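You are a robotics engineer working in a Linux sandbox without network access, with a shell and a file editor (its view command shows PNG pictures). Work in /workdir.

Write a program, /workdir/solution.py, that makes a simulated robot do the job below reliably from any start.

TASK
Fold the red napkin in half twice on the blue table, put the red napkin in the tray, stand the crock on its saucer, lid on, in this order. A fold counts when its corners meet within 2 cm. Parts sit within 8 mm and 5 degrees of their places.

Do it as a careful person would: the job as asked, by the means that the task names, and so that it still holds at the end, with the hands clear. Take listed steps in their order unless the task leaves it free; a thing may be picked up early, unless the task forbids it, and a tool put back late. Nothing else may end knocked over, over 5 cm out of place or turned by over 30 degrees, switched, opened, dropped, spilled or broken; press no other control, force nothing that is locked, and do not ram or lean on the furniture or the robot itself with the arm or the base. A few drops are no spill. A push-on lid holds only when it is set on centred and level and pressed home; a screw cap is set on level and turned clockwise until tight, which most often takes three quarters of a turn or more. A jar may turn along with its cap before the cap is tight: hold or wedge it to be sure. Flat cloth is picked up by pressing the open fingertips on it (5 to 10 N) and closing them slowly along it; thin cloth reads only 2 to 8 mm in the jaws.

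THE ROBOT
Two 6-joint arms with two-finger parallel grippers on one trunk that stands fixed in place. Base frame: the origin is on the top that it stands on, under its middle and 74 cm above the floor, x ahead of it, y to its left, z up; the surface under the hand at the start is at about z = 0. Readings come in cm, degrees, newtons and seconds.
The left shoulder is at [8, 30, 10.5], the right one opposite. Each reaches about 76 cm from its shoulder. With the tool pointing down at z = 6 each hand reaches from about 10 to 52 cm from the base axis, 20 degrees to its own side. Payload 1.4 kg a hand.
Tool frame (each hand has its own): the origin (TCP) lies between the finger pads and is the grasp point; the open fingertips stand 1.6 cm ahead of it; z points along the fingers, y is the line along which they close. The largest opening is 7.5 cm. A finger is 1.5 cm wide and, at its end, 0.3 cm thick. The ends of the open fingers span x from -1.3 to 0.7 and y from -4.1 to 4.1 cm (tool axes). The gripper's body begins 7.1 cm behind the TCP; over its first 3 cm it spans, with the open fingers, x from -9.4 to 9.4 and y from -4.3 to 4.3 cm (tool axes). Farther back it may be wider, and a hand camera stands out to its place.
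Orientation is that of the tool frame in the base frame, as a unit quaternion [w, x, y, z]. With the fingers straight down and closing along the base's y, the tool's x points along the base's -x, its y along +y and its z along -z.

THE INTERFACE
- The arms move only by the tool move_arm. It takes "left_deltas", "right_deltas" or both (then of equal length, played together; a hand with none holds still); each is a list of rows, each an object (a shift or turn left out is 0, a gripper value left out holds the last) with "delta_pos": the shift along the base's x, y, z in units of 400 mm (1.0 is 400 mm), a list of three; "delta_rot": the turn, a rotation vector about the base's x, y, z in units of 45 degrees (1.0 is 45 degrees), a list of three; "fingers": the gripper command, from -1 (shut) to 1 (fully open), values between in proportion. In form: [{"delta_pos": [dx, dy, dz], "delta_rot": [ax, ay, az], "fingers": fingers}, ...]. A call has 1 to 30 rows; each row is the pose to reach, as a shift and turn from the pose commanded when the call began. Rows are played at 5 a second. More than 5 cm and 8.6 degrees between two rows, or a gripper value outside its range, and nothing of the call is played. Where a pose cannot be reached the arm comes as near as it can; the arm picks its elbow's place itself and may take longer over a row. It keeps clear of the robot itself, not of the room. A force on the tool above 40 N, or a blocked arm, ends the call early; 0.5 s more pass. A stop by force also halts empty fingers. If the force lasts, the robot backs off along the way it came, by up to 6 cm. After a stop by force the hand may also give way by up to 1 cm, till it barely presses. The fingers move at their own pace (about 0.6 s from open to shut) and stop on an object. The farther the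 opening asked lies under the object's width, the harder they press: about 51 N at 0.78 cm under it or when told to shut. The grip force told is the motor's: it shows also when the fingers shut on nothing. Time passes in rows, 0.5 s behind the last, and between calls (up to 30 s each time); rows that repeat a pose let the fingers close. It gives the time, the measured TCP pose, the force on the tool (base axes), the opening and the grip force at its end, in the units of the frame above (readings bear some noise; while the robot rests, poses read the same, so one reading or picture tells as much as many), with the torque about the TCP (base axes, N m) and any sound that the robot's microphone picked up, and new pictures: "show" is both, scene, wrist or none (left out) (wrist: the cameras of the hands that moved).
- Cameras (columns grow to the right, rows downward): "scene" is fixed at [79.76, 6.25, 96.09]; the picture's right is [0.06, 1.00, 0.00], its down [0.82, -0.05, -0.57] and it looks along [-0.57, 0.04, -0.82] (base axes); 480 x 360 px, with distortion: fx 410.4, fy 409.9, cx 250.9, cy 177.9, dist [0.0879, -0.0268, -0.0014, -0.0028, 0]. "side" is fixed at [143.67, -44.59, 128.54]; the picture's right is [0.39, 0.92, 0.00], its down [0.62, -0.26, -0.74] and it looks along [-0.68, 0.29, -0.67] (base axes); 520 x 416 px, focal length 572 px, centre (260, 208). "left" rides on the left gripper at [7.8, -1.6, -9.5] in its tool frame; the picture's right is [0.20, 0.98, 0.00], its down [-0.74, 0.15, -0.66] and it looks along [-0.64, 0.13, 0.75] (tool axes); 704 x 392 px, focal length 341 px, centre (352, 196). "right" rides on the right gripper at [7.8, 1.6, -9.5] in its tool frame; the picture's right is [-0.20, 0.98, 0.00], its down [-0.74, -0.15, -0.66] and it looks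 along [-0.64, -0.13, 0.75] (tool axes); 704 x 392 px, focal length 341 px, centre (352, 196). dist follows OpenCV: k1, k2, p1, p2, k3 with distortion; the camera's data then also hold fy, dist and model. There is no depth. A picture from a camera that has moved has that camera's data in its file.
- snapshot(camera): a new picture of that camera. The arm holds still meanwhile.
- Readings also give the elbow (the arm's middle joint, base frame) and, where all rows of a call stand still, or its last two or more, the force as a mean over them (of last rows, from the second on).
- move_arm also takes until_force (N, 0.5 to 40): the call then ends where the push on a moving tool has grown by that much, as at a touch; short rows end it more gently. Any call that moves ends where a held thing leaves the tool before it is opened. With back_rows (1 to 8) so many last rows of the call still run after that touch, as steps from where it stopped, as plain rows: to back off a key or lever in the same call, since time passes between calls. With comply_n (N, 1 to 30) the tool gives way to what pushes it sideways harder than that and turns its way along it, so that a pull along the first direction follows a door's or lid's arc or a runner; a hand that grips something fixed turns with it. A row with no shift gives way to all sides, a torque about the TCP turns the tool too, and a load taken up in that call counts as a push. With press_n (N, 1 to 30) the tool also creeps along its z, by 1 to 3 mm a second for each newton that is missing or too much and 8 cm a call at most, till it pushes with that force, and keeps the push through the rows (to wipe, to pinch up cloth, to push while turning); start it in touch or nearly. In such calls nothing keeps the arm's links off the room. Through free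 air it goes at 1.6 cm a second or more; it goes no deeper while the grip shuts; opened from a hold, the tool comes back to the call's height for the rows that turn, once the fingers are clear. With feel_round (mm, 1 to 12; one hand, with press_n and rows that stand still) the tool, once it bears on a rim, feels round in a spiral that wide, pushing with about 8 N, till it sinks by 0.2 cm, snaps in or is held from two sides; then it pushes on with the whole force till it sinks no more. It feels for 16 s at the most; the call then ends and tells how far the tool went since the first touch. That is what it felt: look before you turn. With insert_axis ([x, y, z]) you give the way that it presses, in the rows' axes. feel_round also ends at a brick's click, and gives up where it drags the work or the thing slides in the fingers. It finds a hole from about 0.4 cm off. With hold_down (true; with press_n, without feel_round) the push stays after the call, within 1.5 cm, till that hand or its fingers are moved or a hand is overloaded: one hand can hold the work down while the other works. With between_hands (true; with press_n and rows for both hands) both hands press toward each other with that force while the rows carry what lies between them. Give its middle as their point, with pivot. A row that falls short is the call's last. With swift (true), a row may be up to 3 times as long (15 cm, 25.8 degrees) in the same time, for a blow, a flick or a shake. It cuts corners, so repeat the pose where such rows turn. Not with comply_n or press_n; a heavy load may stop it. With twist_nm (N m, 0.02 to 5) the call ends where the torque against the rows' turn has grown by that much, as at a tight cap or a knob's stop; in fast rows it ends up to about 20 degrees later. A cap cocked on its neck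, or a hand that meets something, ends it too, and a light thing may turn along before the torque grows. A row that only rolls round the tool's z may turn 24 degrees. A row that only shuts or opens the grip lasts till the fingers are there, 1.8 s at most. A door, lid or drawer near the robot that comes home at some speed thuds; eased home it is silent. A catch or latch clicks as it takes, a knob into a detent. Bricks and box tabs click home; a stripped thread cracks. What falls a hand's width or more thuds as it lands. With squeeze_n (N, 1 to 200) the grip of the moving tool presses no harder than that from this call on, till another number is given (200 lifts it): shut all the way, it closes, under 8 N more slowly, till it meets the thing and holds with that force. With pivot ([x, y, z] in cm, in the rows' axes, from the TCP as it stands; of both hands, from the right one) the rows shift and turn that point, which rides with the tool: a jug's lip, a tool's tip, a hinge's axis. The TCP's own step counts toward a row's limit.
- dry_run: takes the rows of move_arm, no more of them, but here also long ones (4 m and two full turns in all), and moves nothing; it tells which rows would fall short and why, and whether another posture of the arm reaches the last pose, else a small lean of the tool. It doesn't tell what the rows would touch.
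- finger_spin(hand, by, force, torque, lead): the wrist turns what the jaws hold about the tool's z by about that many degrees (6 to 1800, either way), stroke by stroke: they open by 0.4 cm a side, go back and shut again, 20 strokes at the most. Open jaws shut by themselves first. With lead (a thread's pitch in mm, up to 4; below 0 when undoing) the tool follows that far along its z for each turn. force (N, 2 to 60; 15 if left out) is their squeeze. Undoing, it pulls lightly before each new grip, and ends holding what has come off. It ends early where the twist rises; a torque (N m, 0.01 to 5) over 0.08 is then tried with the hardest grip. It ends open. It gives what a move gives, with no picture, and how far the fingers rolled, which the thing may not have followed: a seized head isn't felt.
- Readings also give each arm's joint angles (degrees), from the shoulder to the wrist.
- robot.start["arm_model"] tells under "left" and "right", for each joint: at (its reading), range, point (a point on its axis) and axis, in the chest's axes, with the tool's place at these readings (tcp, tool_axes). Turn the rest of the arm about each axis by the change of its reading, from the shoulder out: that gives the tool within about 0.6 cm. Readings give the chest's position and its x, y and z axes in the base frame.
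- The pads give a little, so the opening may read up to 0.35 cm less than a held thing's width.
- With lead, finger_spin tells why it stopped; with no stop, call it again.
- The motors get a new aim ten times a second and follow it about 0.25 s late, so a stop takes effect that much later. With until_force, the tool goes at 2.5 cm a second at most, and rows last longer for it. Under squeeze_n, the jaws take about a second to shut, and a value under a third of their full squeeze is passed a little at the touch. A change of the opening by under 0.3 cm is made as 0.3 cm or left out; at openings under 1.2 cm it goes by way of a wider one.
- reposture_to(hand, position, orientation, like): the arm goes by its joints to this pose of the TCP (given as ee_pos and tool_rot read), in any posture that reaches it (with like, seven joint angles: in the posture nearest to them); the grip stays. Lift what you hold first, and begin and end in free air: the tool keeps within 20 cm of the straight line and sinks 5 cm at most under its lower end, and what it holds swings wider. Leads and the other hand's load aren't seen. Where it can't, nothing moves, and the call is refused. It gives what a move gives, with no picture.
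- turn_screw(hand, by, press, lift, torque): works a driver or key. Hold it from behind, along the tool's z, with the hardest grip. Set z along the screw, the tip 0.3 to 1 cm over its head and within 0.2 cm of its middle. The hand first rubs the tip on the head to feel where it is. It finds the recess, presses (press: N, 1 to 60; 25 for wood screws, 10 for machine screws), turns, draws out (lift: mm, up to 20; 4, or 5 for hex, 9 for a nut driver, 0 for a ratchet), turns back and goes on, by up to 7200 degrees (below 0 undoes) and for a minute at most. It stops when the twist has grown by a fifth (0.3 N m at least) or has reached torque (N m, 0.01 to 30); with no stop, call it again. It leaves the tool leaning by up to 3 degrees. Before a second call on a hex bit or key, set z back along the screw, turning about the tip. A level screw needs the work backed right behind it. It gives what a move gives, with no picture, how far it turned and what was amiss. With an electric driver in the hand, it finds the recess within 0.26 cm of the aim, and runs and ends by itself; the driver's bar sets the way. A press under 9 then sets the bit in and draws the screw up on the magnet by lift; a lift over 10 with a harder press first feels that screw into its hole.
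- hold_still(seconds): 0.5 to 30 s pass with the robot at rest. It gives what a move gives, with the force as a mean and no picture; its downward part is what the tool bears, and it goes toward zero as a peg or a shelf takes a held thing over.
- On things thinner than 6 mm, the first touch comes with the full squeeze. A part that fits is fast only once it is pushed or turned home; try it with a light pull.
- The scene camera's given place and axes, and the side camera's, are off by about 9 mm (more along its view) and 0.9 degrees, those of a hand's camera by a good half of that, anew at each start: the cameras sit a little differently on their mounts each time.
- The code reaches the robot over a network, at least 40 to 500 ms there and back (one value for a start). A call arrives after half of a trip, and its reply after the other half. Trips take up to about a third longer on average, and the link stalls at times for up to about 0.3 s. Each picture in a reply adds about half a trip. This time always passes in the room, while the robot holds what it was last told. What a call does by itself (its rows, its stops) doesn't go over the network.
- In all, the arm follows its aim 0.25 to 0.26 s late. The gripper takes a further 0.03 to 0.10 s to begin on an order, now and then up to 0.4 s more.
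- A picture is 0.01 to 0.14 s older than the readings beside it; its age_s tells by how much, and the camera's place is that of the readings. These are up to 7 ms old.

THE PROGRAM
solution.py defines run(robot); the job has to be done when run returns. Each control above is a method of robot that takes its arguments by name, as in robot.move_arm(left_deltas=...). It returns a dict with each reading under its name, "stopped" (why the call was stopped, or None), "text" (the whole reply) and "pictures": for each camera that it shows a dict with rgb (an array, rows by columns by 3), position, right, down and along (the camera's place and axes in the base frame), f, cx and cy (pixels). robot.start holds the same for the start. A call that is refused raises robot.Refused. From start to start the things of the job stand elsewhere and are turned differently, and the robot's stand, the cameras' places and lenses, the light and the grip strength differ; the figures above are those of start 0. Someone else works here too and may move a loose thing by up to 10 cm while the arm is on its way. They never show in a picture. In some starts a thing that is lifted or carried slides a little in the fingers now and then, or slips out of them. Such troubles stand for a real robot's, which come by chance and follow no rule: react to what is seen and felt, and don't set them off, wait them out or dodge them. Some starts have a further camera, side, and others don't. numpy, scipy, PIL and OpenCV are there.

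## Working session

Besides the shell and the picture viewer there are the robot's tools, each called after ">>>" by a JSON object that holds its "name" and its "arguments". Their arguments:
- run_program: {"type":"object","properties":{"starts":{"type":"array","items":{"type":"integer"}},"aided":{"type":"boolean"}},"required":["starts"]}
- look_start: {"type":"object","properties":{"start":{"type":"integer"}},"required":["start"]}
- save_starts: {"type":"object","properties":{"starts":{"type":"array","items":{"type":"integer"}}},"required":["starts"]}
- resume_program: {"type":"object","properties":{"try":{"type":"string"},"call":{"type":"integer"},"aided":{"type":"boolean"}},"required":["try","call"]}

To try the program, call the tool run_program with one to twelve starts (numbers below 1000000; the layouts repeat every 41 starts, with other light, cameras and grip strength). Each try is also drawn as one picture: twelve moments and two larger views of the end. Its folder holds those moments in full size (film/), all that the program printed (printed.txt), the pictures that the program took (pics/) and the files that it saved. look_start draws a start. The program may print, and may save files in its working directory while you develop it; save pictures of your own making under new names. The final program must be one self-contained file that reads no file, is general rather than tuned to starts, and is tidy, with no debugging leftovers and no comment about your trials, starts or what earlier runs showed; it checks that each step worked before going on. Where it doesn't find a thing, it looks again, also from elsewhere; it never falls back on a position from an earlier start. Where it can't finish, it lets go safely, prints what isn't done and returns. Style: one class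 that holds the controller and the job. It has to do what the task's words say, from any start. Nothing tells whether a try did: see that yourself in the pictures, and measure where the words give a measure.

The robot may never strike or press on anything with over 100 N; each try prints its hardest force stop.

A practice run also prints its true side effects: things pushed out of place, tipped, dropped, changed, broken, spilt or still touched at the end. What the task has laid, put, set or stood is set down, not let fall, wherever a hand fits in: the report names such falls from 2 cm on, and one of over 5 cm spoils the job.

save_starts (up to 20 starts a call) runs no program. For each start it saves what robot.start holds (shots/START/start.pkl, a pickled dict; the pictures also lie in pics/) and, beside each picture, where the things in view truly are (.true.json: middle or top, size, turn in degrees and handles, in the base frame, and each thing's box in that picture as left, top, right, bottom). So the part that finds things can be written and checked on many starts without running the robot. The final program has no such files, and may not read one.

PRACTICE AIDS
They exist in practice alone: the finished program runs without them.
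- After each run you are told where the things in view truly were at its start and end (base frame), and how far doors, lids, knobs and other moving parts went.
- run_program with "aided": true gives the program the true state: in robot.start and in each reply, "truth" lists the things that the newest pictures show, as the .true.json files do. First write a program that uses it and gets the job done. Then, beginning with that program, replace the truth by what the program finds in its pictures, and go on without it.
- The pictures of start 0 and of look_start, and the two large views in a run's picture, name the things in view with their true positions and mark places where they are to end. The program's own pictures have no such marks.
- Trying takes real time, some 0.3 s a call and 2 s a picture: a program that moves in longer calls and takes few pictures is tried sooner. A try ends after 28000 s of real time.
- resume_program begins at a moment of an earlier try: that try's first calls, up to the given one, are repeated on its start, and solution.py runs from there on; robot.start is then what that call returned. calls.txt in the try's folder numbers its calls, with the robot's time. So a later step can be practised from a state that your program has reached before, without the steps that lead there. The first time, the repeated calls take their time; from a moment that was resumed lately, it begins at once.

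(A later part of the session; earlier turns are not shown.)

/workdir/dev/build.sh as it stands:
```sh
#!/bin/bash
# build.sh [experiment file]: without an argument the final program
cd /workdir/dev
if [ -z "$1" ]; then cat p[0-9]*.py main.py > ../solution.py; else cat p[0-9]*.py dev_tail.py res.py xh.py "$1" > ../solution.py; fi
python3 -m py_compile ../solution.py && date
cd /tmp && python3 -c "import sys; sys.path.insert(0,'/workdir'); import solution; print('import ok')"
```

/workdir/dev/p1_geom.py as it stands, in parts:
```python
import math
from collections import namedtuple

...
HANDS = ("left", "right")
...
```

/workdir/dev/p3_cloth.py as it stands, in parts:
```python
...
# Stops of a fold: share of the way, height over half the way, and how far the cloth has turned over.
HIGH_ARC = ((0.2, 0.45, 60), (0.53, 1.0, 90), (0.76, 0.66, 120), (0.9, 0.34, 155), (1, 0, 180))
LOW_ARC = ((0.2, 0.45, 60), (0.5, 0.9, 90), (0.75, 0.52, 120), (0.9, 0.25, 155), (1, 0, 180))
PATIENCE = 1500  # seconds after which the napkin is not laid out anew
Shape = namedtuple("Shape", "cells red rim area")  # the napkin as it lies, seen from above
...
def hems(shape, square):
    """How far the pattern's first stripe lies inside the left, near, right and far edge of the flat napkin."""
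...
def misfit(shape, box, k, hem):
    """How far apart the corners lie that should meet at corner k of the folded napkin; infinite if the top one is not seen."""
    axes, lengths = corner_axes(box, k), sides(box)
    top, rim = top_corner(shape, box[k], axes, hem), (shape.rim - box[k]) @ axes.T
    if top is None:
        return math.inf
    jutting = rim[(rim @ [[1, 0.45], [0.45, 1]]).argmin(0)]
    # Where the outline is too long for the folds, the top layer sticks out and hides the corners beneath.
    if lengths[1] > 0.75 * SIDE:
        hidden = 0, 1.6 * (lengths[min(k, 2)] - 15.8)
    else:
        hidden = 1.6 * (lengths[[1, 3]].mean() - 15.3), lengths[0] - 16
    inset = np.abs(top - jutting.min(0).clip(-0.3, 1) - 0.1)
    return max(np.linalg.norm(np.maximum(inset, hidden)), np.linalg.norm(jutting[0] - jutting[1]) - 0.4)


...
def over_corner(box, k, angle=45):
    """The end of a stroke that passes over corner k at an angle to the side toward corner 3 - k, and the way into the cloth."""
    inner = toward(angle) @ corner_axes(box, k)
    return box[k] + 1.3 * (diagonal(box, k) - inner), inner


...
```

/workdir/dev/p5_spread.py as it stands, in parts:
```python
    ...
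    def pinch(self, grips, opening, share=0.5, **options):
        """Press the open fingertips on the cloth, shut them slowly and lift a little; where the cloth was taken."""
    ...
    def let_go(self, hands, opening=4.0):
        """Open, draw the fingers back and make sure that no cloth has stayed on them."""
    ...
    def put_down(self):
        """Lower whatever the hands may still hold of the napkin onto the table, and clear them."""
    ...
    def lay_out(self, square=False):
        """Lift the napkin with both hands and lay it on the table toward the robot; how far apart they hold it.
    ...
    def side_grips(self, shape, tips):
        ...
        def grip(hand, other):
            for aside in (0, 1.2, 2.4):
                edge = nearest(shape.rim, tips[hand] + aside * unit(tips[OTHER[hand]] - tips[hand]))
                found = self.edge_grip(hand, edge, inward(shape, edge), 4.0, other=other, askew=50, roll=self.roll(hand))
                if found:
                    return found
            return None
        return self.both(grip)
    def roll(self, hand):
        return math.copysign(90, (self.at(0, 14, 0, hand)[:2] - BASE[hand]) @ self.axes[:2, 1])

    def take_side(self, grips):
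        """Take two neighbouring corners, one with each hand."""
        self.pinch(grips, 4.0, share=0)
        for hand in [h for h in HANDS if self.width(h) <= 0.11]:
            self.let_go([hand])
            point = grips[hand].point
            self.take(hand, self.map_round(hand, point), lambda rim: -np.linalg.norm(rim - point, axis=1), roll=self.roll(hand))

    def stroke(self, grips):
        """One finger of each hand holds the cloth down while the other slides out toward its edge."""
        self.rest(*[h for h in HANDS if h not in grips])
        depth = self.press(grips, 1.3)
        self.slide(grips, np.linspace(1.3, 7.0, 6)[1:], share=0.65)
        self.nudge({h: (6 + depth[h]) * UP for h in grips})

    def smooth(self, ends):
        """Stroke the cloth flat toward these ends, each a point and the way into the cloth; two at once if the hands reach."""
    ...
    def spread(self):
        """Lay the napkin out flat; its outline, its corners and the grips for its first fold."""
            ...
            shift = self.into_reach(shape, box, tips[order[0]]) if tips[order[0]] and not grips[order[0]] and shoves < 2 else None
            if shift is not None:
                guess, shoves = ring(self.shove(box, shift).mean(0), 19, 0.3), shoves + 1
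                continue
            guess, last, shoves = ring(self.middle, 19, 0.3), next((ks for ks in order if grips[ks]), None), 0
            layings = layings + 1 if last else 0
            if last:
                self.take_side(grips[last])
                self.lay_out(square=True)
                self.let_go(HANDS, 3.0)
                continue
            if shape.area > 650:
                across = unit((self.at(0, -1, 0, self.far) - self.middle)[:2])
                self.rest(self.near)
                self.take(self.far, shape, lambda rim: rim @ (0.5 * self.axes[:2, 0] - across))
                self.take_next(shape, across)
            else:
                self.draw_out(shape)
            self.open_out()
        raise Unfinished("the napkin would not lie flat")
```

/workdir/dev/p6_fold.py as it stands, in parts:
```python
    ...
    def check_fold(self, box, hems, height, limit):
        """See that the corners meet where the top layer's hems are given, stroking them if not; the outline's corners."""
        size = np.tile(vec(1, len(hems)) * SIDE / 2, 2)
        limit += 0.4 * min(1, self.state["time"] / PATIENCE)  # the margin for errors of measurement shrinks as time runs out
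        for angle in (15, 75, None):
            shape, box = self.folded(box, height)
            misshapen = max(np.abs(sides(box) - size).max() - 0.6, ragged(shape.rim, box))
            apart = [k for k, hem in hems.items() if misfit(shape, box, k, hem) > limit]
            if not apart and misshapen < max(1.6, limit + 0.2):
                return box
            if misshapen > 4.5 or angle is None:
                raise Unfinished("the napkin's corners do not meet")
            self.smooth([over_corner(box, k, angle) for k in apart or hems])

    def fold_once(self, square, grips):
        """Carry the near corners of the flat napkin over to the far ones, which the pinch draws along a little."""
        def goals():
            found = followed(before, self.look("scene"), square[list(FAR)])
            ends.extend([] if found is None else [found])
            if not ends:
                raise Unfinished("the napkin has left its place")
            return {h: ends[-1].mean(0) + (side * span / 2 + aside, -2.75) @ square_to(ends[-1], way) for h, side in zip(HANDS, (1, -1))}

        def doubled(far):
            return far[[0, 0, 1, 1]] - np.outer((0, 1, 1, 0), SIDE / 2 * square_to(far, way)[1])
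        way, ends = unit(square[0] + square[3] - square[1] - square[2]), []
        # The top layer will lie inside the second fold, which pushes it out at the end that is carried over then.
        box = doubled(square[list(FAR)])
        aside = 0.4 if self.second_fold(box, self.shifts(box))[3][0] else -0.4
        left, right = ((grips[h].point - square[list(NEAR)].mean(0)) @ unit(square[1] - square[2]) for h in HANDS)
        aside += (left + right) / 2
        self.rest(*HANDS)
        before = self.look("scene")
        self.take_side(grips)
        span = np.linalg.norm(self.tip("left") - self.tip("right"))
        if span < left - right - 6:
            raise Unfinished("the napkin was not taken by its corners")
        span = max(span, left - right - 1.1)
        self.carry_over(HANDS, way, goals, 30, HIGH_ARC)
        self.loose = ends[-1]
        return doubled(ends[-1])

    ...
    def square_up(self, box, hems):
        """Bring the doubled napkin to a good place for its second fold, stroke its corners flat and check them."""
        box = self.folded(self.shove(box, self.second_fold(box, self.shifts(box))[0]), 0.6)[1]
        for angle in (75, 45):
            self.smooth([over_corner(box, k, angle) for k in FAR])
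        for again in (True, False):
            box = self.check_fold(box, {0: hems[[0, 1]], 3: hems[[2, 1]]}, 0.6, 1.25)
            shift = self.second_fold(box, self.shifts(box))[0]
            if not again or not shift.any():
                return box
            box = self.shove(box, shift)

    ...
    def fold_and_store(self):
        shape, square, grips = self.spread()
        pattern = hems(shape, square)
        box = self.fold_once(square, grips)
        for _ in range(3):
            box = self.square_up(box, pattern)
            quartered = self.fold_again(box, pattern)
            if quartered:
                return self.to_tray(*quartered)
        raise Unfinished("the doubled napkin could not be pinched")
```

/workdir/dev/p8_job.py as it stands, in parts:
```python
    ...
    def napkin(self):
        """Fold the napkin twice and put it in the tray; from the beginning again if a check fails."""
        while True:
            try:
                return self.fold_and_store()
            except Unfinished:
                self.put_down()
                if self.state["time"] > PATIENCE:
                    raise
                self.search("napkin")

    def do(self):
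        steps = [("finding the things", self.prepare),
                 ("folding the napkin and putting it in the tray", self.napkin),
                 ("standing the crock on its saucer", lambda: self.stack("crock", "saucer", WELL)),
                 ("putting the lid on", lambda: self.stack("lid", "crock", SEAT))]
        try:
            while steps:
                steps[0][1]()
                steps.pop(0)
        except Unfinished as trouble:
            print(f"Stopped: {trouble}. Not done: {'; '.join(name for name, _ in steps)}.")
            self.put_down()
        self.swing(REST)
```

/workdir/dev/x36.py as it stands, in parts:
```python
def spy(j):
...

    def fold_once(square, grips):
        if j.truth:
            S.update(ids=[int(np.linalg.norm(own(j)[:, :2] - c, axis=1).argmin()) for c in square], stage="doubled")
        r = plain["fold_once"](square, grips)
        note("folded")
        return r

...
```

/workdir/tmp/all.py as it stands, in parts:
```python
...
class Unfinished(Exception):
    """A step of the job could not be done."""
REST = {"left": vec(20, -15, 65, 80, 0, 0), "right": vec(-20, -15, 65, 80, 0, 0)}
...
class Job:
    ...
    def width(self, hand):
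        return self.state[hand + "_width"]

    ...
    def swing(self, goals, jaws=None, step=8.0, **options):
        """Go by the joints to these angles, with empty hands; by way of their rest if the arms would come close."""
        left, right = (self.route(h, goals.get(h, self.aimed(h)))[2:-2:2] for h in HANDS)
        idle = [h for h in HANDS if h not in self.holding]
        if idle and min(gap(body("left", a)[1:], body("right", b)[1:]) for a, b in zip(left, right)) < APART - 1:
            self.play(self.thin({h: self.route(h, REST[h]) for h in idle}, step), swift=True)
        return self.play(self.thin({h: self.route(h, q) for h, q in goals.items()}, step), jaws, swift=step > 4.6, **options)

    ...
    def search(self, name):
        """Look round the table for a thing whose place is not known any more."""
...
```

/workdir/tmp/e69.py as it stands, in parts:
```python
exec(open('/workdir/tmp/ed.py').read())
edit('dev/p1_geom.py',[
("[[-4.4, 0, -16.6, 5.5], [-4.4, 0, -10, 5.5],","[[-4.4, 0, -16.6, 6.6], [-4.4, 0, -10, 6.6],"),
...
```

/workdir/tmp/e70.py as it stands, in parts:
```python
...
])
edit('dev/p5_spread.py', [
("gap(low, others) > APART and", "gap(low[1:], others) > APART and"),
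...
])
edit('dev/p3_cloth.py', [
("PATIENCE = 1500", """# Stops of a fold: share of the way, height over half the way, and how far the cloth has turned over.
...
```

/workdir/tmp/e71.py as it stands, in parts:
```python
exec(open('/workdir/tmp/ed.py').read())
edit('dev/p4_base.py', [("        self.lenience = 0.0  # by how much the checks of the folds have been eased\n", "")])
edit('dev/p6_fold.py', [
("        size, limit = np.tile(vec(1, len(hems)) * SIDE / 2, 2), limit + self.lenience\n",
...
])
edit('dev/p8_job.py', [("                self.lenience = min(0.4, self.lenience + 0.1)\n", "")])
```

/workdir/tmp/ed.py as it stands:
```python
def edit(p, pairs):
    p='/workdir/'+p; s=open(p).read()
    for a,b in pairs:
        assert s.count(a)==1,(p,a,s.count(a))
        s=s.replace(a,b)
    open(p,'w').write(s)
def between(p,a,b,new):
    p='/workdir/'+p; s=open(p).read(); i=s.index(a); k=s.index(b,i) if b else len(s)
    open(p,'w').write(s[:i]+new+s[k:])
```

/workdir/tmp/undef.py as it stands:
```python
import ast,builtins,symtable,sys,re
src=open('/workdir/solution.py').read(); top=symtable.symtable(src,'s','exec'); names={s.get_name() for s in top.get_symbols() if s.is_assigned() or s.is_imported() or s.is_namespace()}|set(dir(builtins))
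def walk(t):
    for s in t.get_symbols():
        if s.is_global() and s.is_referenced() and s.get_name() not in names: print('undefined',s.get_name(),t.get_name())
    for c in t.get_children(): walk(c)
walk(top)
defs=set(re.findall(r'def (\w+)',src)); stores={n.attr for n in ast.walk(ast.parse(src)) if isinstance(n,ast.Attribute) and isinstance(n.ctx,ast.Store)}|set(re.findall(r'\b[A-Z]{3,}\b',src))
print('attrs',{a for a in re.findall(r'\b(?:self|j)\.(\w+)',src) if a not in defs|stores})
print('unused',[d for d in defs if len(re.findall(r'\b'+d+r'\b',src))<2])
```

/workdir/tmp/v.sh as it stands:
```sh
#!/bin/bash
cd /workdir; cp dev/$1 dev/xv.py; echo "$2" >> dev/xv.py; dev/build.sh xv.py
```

View /workdir/tmp/m.png

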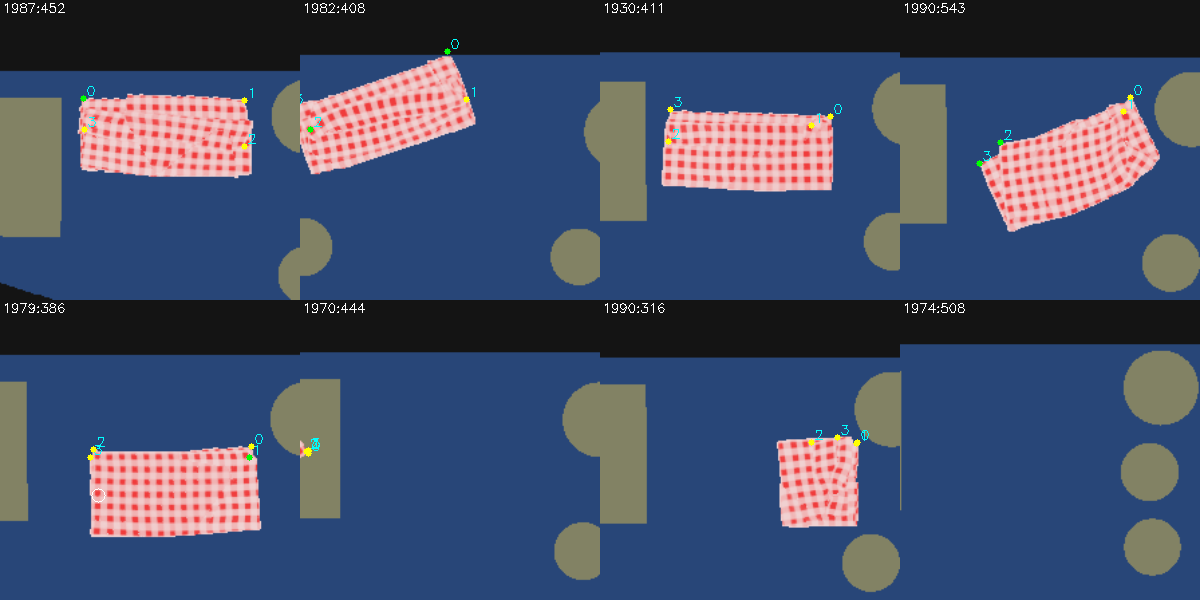

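```bash
cd /workdir; cat > tmp/e72.py <<'EOF'
exec(open('/workdir/tmp/ed.py').read())
edit('dev/p3_cloth.py', [
("HIGH_ARC = ((0.2, 0.45, 60), (0.53, 1.0, 90), (0.76, 0.66, 120), (0.9, 0.34, 155), (1, 0, 180))",
 "HIGH_ARC = ((0.2, 0.45, 60), (0.52, 0.95, 90), (0.75, 0.6, 120), (0.9, 0.3, 155), (1, 0, 180))"),
("PATIENCE = 1500", "PATIENCE = 1050"),
("""    # Where the outline is too long for the folds, the top layer sticks out and hides the corners beneath.
""", """    # Where the outline is too long for the folds, the top layer hides the corners beneath; too short, it is pleated.
"""),
("hidden = 0, 1.6 * (lengths[min(k, 2)] - 15.8)", "hidden = 0, 1.6 * (abs(lengths[min(k, 2)] - 15.65) - 0.15)"),
])
edit('dev/p5_spread.py', [
('''        """Take two neighbouring corners, one with each hand."""
        self.pinch(grips, 4.0, share=0)
''', '''        """Take two neighbouring corners, one with each hand; whether each got a single layer at the first pinch."""
        self.pinch(grips, 4.0, share=0)
        neat = all(0.11 < self.width(h) < 0.45 for h in HANDS)
'''),
("""roll=self.roll(hand))

    def stroke""", """roll=self.roll(hand))
        return neat

    def stroke"""),
("""                self.lay_out(square=True)
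                self.let_go(HANDS, 3.0)
                continue
""", """                self.lay_square()
                continue
"""),
('''    def stroke(self, grips):
''', '''    def lay_square(self):
        """Lay the napkin, which is held by two neighbouring corners, flat on the table and let it go."""
        self.lay_out(square=True)
        self.let_go(HANDS, 3.0)
        self.places["napkin"] = self.middle.copy()

    def stroke(self, grips):
'''),
])
edit('dev/p6_fold.py', [
("""min(1, self.state["time"] / PATIENCE)  # the margin for errors of measurement shrinks as time runs out""",
 """min(1, self.state["time"] / 3000)  # the margin for errors of measurement shrinks as time goes by"""),
("        for angle in (15, 75, None):\n", "        for again in (True, False):\n"),
("misshapen > 4.5 or angle is None:", "misshapen > 4.5 or not again:"),
("self.smooth([over_corner(box, k, angle) for k in apart or hems])", "self.smooth([over_corner(box, k, 15) for k in apart or hems])"),
('''    def fold_once(self, square, grips):
        """Carry the near corners of the flat napkin over to the far ones, which the pinch draws along a little."""
''', '''    def fold_once(self, square, grips, choosy):
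        """Carry the near corners of the flat napkin over to the far ones, which the pinch draws along a little.

        Gives the corners of the doubled napkin; or, if choosy, None with the napkin laid out anew after a poor pinch.
        """
'''),
("""        self.take_side(grips)
        span = np""", """        neat = self.take_side(grips)
        if choosy and not neat:
            self.lay_square()
            return None
        span = np"""),
("goals, 30, HIGH_ARC)", "goals, 30, HIGH_ARC if neat else LOW_ARC)"),
("""        shape, square, grips = self.spread()
        pattern = hems(shape, square)
        box = self.fold_once(square, grips)
""", """        for choosy in (True, True, False):
            shape, square, grips = self.spread()
            box = self.fold_once(square, grips, choosy)
            if box is not None:
                break
        pattern = hems(shape, square)
"""),
])
between('dev/p8_job.py', "        while True:\n", "    def do(self)", '''        for attempt in range(40):
            try:
                if attempt:
                    self.put_down()
                    self.search("napkin")
                return self.fold_and_store()
            except (Unfinished, ValueError, cv2.error) as trouble:  # the last two: an outline too poor to be measured
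                print(f"After {self.state['time']:.0f} s: {trouble}.")
            if self.state["time"] > PATIENCE:
                break
        raise Unfinished("the napkin did not come out right")

''')
edit('dev/p8_job.py', [
("""            self.put_down()
        self.swing(REST)""", """        with contextlib.suppress(Unfinished):
            if steps:
                self.put_down()
            self.swing(REST)"""),
])
edit('dev/p1_geom.py', [("import math\n", "import contextlib\nimport math\n")])
EOF
python3 tmp/e72.py; sed -n 1,30p dev/p1_geom.py; cat dev/main.py; cat dev/p8_job.py; cat dev/p7_crock.py; grep -n "fold_once\|take_side\|check_fold\|def spread\|solution" tmp/mock.py dev/dev_tail.py dev/xh.py | cut -c1-200
```

```text
import contextlib
import math
from collections import namedtuple

import cv2
import numpy as np
from scipy import ndimage, optimize, spatial
from scipy.spatial.transform import Rotation

HANDS = ("left", "right")
OTHER = {"left": "right", "right": "left"}
MIRROR = {"left": np.ones(6), "right": np.array([-1.0, 1, 1, 1, -1, -1])}
UP = np.array([0.0, 0.0, 1.0])
DOWN = np.diag([-1.0, 1.0, -1.0])
BASE = {"left": np.array([6.0, 30.0]), "right": np.array([6.0, -30.0])}
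# Balls that cover the gripper, its camera and its fingers (tool frame: x, y, z, radius).
GRIPPER = np.array([[-4.4, 0, -16.6, 6.6], [-4.4, 0, -10, 6.6], [3, 0, -12, 3], [9, 0, -11.5, 3],
                    [-2, 0, -4.5, 4.5], [0, 0, 0, 1.6]])
APART = 5.5  # least gap between the two arms
POLE = np.array([[0, 0, z, 5.0] for z in range(0, 80, 8)])


def vec(*a):
    return np.array(a, float)


def unit(v):
    v = np.asarray(v, float)
    return v / max(np.linalg.norm(v), 1e-9)



def run(robot):
    Job(robot).do()

    # ------------------------------------------------------------ the job

    def prepare(self):
        self.survey()
        self.make_room()

    def make_room(self):
        for name in self.plan_zone():
            self.make_way(name)
        self.disturbed = False

    def napkin(self):
        """Fold the napkin twice and put it in the tray; from the beginning again if a check fails."""
        for attempt in range(40):
            try:
                if attempt:
                    self.put_down()
                    self.search("napkin")
                return self.fold_and_store()
            except (Unfinished, ValueError, cv2.error) as trouble:  # the last two: an outline too poor to be measured
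                print(f"After {self.state['time']:.0f} s: {trouble}.")
            if self.state["time"] > PATIENCE:
                break
        raise Unfinished("the napkin did not come out right")

    def do(self):
        steps = [("finding the things", self.prepare),
                 ("folding the napkin and putting it in the tray", self.napkin),
                 ("standing the crock on its saucer", lambda: self.stack("crock", "saucer", WELL)),
                 ("putting the lid on", lambda: self.stack("lid", "crock", SEAT))]
        try:
            while steps:
                steps[0][1]()
                steps.pop(0)
        except Unfinished as trouble:
            print(f"Stopped: {trouble}. Not done: {'; '.join(name for name, _ in steps)}.")
        with contextlib.suppress(Unfinished):
            if steps:
                self.put_down()
            self.swing(REST)

    # ------------------------------------------------------------ the crockery

    def locate(self, name, hand):
        """Measure from close by where a rigid thing stands, looking for it if it has left its place; the picture that shows it."""
        used, views = [], []
        for _ in range(6):
            place = self.places[name]
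            used.append(self.lookout(hand, outline(name, place)[::4], 0.0, used))
            views += self.visit({hand: used[-1]}, 0.0)
            found = measure(views[-1:], name, place)
            if found is not None and np.linalg.norm(found[:2] - place[:2]) < 1.5:
                self.places[name] = found
                return views[-1]
            if found is None:
                views.append(self.look("scene"))
                found = self.spotted(views, name)
            if found is not None:
                self.places[name] = found
            elif len(used) == 3:
                self.search(name)
        raise Unfinished(f"the {name} is not to be seen")

    def grasp(self, name, hand, side, lean, yaw, place):
        """The tool's pose on the crock's rim or the lid's knob, when its foot is at a place."""
        aside, height, depth = GRASPS[name][:3]
        R = tool(heading(place[:2] - BASE[hand]) + yaw, lean)
        # The fingers widen to one side, and the crock's round wall centres itself on them.
        wider = abs(aside) / 5 * (0.82 - lean / 40) * unit(R[:, 0] * (1, 1, 0))
        return place + height * UP + side * aside * R[:, 1] - depth * R[:, 2] + wider, R

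    def way_over(self, name, hand, start, goal):
        """A way round the arm's base from above one place to above another, just high enough to pass the other things."""
        polar = [(np.linalg.norm(p[:2] - BASE[hand]), heading(p[:2] - BASE[hand])) for p in (start, goal)]
        count = 2 + int(np.linalg.norm(goal[:2] - start[:2]) / 2.5)
        way = np.array([vec(*BASE[hand], 0) + r * turn(UP, a)[:, 0] for r, a in np.linspace(*polar, count)])
        for other in STUFF:
            if other != name:
                top = self.places[other][2] + SIZES[other][1] if other in SIZES else TRAY[1]
                passing = distance_to(other, self.places[other], way[:, :2]) < SIZES[name][0] + 3.5
                way[:, 2] = np.maximum(way[:, 2], top * passing)
        return way + 1.8 * UP

    def plan_move(self, name, start, goal):
        """Hand, side of the rim, lean and first and last yaw with which a thing gets to a goal upright; or None."""
        others = [[*self.places[n][:2], self.places[n][2] + z, r] for n, z, r in (("crock", 2, 6.5), ("lid", 0, 4.5))
                  if n != name and np.linalg.norm(self.places[n][:2] - start[:2]) > 3]

        def fits(yaw, place):
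            balls = self.exactly(hand, *self.grasp(name, hand, side, lean, yaw, place), margin=2.5)
            return balls is not None and gap(balls, rested) > APART and (not others or gap(balls[6:-1], np.array(others)) > 0.3)
        for hand in sorted(HANDS, key=lambda h: max(np.linalg.norm(p[:2] - BASE[h]) for p in (start, goal))):
            rested, way = body(OTHER[hand], REST[OTHER[hand]]), self.way_over(name, hand, start, goal)
            for lean in (0, 5, 10, 15, 20, 25, 30, 35, 40, 45, -10, -20):
                options = []
                for side in (1, -1):
                    first, last = ([yaw for yaw in range(-100, 101, 20) if all(fits(yaw, p + z * UP) for z in (-1, 4))]
                                   for p in (start, goal))
                    options += [(abs(a - b) + abs(a) + abs(b), side, a, b) for a in first for b in last]
                for _, side, a, b in sorted(options)[:40]:
                    if all(map(fits, np.linspace(a, b, len(way)), way)):
                        return hand, side, lean, a, b
        return None

    def move(self, name, goal, base=None):
        """Take the crock or the lid and set its foot down at a goal, perhaps on a base; False if it was missed or lost."""
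        plan = self.plan_move(name, self.places[name], goal)
        if plan is None:
            raise Unfinished(f"the {name} cannot be reached")
        hand, side, lean, first, last = plan
        opening, thinnest = GRASPS[name][3:]
        pose = lambda place, yaw=first: self.grasp(name, hand, side, lean, yaw, place)
        held = lambda: self.holds(hand) and self.width(hand) > thinnest
        start, placed = self.places[name], False
        self.swing({OTHER[hand]: REST[OTHER[hand]], hand: self.command(hand, *self.within_reach(hand, *pose(start + 9 * UP)))},
                   {hand: opening})
        self.glide({hand: [pose(start + 4.2 * UP)]}, step=2.5)
        self.settle({hand: pose(start + 4.2 * UP)}, tries=2)
        seen = measure([self.look(hand)], name, start)
        if not self.watch(self.look("scene")) and (seen is None or np.linalg.norm(seen - start) < 1.5):
            start = start if seen is None else seen
            self.settle({hand: pose(start + 4.2 * UP)})
            if self.nudge({hand: -4.2 * UP}, step=1.0):
                self.settle({hand: pose(start)}, tries=2)
                self.hold({hand: 0}, 2)
        if held():
            way = self.way_over(name, hand, start, goal)
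            self.glide({hand: [pose(way[0])]}, step=1.5)
            self.settle({hand: pose(way[0])}, within=0.4, tries=2)
            sag = (self.true(hand, self.aimed(hand))[0][2] - self.pose(hand)[0][2]) * UP
            poses = [pose(p + sag, yaw) for p, yaw in zip(way, np.linspace(first, last, len(way)))]
            if held() and self.glide({hand: poses[1:]}, step=2.2) and held():
                if base and self.watch(self.look("scene"), [base]):
                    goal = vec(*self.places[base][:2], goal[2])
                    self.glide({hand: [pose(vec(*goal[:2], way[-1][2]) + sag, last)]}, step=2.2)
                self.set_down(name, hand, lambda place: pose(place, last), goal, way[-1][2])
                self.places[name], placed = np.array(goal), True
        self.hold({hand: opening})
        self.nudge({hand: 4 * UP})
        p, R = self.pose(hand)
        self.glide({hand: [self.within_reach(hand, p + 5 * UP, R)]})
        return placed

    def set_down(self, name, hand, pose, goal, height):
        """From above the goal: see how the thing sits in the fingers, centre it and lower it till it stands."""
        over = goal + 1.6 * UP
        self.nudge({hand: (over[2] - height) * UP}, step=1.0)
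        self.settle({hand: pose(over)})
        seen = measure([self.look(hand)], name, over + self.pose(hand)[0] - pose(over)[0])
        if seen is not None and (1.2 if name == "crock" else 0) < np.linalg.norm(seen - over) < 2.5:
            self.settle({hand: (self.pose(hand)[0] + (over - seen) * (1, 1, 0), pose(over)[1])}, within=0.1)
        self.nudge({hand: -2.5 * UP}, step=0.4, rest=1)

    def nearer_hand(self, name):
        return min(HANDS, key=lambda h: np.linalg.norm(self.places[name][:2] - BASE[h]))

    def stack(self, name, base, rise):
        """Set one thing centred on another, its foot so much higher."""
        for _ in range(6):
            if np.linalg.norm((self.places[name] - self.places[base])[:2]) > 5:
                self.locate(base, self.nearer_hand(base))
                self.locate(name, self.nearer_hand(name))
            goal = self.places[base] + rise * UP
            if self.plan_move(name, self.places[name], goal) is None:
                reach = lambda xy: np.linalg.norm(xy - BASE[self.nearer_hand(base)], axis=2)
                self.park(name, lambda xy: np.abs(reach(xy) - 38), goal)
                self.locate(name, self.nearer_hand(name))
            placed = self.move(name, goal, base)
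            view = self.locate(name, self.nearer_hand(name))
            under = measure([view], base, self.places[base]) if base == "saucer" else None
            if under is not None and np.linalg.norm(under - self.places[base]) < 2:
                self.places[base] = under
            if placed and np.linalg.norm((self.places[name] - self.places[base])[:2]) < 0.5:
                return
        raise Unfinished(f"the {name} is not centred on the {base}")

    def park(self, name, cost, goal=None):
        """Stand the crock or the lid at a free place of little cost, from which it gets on to a goal if one is given."""
        xy, room = self.room([n for n in STUFF if n != name])
        cost = cost(xy) + 0.3 * np.linalg.norm(xy - self.places[name][:2], axis=2) + 6 * np.maximum(SIZES[name][0] + 3 - room, 0)
        free = [vec(*p, 0) for p in xy.reshape(-1, 2)[np.argsort(cost.ravel())[:3000:40]]]
        for _ in range(4):
            self.locate(name, self.nearer_hand(name))
            place = next((p for p in free if self.plan_move(name, self.places[name], p)
                          and (goal is None or self.plan_move(name, p, goal))), None)
            if place is None or self.move(name, place):
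                return

    def make_way(self, name):
        """Stand the crock or the lid clear of the napkin and of where that is to be laid out."""
        def cost(xy):
            beside = np.abs((xy - self.middle[:2]) @ self.axes[:2, :2]).max(2) - SIDE / 2 - 3
            apart = np.linalg.norm(xy - self.places["napkin"][:2], axis=2) - 11
            return 6 * np.maximum(SIZES[name][0] + 3 - np.minimum(beside, apart), 0)
        self.park(name, cost)
tmp/mock.py:79:    def check_fold(s,box,hems,height,limit): return s.folded(box,height)[1]
tmp/mock.py:111:for n in ('spread','flatten','open_out','draw_out','lay_out','fold_once','fold_again','square_up','to_tray','stack','make_way','map_napkin','locate','lift_heap','take','take_side','smo
dev/dev_tail.py:157:for _n in ("spread", "open_out", "draw_out", "lay_out", "take_side", "shove", "smooth", "fold_once", "square_up", "fold_again", "to_tray", "put_down", "stack", "move", "make_way", 
```

```bash
cd /workdir; sed -i 's/^PATIENCE = 1050/PATIENCE = 950/' dev/p3_cloth.py; sed -i 's/def fold_once(square, grips):/def fold_once(square, grips, choosy):/; s/plain\["fold_once"\](square, grips)/plain["fold_once"](square, grips, choosy)/' dev/x36.py; tmp/v.sh x36.py 'LIMIT, EASY = 830, ()'; python3 tmp/undef.py; (timeout 100 python3 tmp/mock.py 0 6 10 > tmp/ma.txt 2>&1 & timeout 100 python3 tmp/mock.py 1 7 8 > tmp/mb.txt 2>&1; wait); cat tmp/ma.txt tmp/mb.txt | cut -c1-200; dev/build.sh; grep -n "#" solution.py | grep -v "# ----" | cut -c1-170; wc -l solution.py; grep -n "open(\|truth\|import " solution.py; cp -r dev dev_bak071
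```

```text
import ok
attrs set()
unused ['pairs', '__getattr__']
0 [37.5 11.5] 0 l room 3.7 t 358 cpu 8  spread2 lean [1, 1]; f2 [-12, 2] l56; carry_2 lean [3, 3]; ; f2 [0, 0] l56; carry_1 lean [30]; T [0, 0] l 5.7 135 48; to_tra1 lean [0]; crock (right, -1, 0, 0, 
6 [31. 30.] -5 l room 3.5 t 369 cpu 15  MAKEWAY lid; lid (left, -1, 15, -40, -40); lay_out gap 2.7; spread2 lean [1, 2]; spread self right; ; carry_2 lean [9, 5]; f2 [0, 0] l56; carry_1 lean [51]; T [
10 [ 33. -21.] 0 r room 3.4 t 344 cpu 9  spread2 lean [1, 9]; ; carry_2 lean [1, 12]; f2 [0, 0] r56; carry_1 lean [55]; T [0, 0] r 4.1 135 133; to_tra1 lean [8]; crock (right, -1, 0, -60, -60); lid (r
1 [ 32.5 -27.5] 5 r room 3.6 t 353 cpu 9  open_out self left; spread2 lean [0, 1]; ; carry_2 lean [3, 8]; f2 [0, 0] r56; carry_1 lean [51]; T [0, 0] r 5.0 140 133; to_tra1 lean [1]; crock (right, -1, 
7 [38.  16.5] 0 l room 0.9 t 375 cpu 12  spread2 lean [1, 1]; f2 [-16, 0] l56WRONG; carry_2 lean [7, 8]; f2 [-2, -2] l56; ; f2 [0, 0] l56; carry_1 lean [31]; T [0, 0] l 7.3 135 47; to_tra1 lean [0]; c
8 [ 31.5 -27.5] 5 r room 3.6 t 363 cpu 11  lay_out self left; spread2 lean [0, 1]; ; carry_2 lean [1, 9]; f2 [0, 0] r56; carry_1 lean [51]; T [0, 0] r 5.1 140 132; to_tra1 lean [1]; crock (right, -1, 
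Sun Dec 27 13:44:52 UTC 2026
import ok
16:# Balls that cover the gripper, its camera and its fingers (tool frame: x, y, z, radius).
19:APART = 5.5  # least gap between the two arms
222:SIZES = {"saucer": (7.0, 1.6), "lid": (5.4, 4.0), "crock": (5.3, 6.5)}  # radius and height
223:RIMS = {"saucer": (7.0, 1.5), "lid": (5.4, 1.2), "crock": (4.75, 6.5)}  # the same of the edge that is measured
224:# Of a grasp: how far aside and how high it lies, its depth past the TCP, the opening before and the least after it.
226:WELL, SEAT = 0.5, 5.7  # height of the crock's foot on the saucer, and of the lid's foot over the crock's
227:TRAY = (12.5, 2.0)  # mean half side and height of its rim
228:STUFF = {"saucer": "cream", "lid": "clay", "crock": "glaze", "tray": "wood"}  # what lies inside that edge
333:    # On the near side the wall under the rim would be taken for it.
387:CELL, CELLS = 0.25, 320  # the grid on which the napkin is mapped
388:FAR, NEAR = (0, 3), (1, 2)  # the left and the right corner of a side
389:CHECK = 2.35  # from one stripe of its pattern to the next
390:HEMS = (-0.33, 0.88)  # how far the first stripe lies inside one edge, and inside the opposite one
391:NIP = 2.0  # how far inside its closed corner the quartered napkin is taken
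392:# Stops of a fold: share of the way, height over half the way, and how far the cloth has turned over.
395:PATIENCE = 950  # seconds after which the napkin is not laid out anew
396:Shape = namedtuple("Shape", "cells red rim area")  # the napkin as it lies, seen from above
397:Grip = namedtuple("Grip", "point turn way")  # where and how the fingers are set down, and the way into the cloth
569:    # Where the outline is too long for the folds, the top layer hides the corners beneath; too short, it is pleated.
644:HOME = joints("left", vec(39, 30, 11), DOWN)  # the posture at which the tool's place reads true
656:        self.adrift = set()  # hands whose aim is known only roughly, since a row fell short
657:        self.holding = set()  # hands that have pinched the napkin and not let it go
659:        self.disturbed = False  # whether a thing has been moved since room for the napkin was chosen
660:        self.loose = None  # where the open corners of the folded napkin lie
662:        self.blues = {}  # of each camera, the bluest colour in each of its pictures
1200:        # A leaning finger touches with its edge and slides ahead; the arm gives, which raises the finger farther from its base.
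1353:        # Unless it is to stay, the far side is drawn in further, to where it is easily pinched.
1498:                self.nudge({hand: vec(*(shift + 2 * way), 0)}, step=1.2)  # the arm gives before the cloth begins to slide
1529:            # A corner that is tucked under on the far side would be hidden by the folds.
1589:        limit += 0.4 * min(1, self.state["time"] / 3000)  # the margin for errors of measurement shrinks as time goes by
1615:        # The top layer will lie inside the second fold, which pushes it out at the end that is carried over then.
1827:        # The fingers widen to one side, and the crock's round wall centres itself on them.
1975:            except (Unfinished, ValueError, cv2.error) as trouble:  # the last two: an outline too poor to be measured
1999 solution.py
1:import contextlib
2:import math
3:from collections import namedtuple
5:import cv2
6:import numpy as np
7:from scipy import ndimage, optimize, spatial
8:from scipy.spatial.transform import Rotation
514:def lies_open(shape, box):
1516:            if not curled.any() or not lies_open(shape, box):
1530:            flat = lies_open(shape, box) and blunt(shape, box[list(FAR)]).max() < 1.25 + 0.07 * k
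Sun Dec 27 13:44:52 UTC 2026
```

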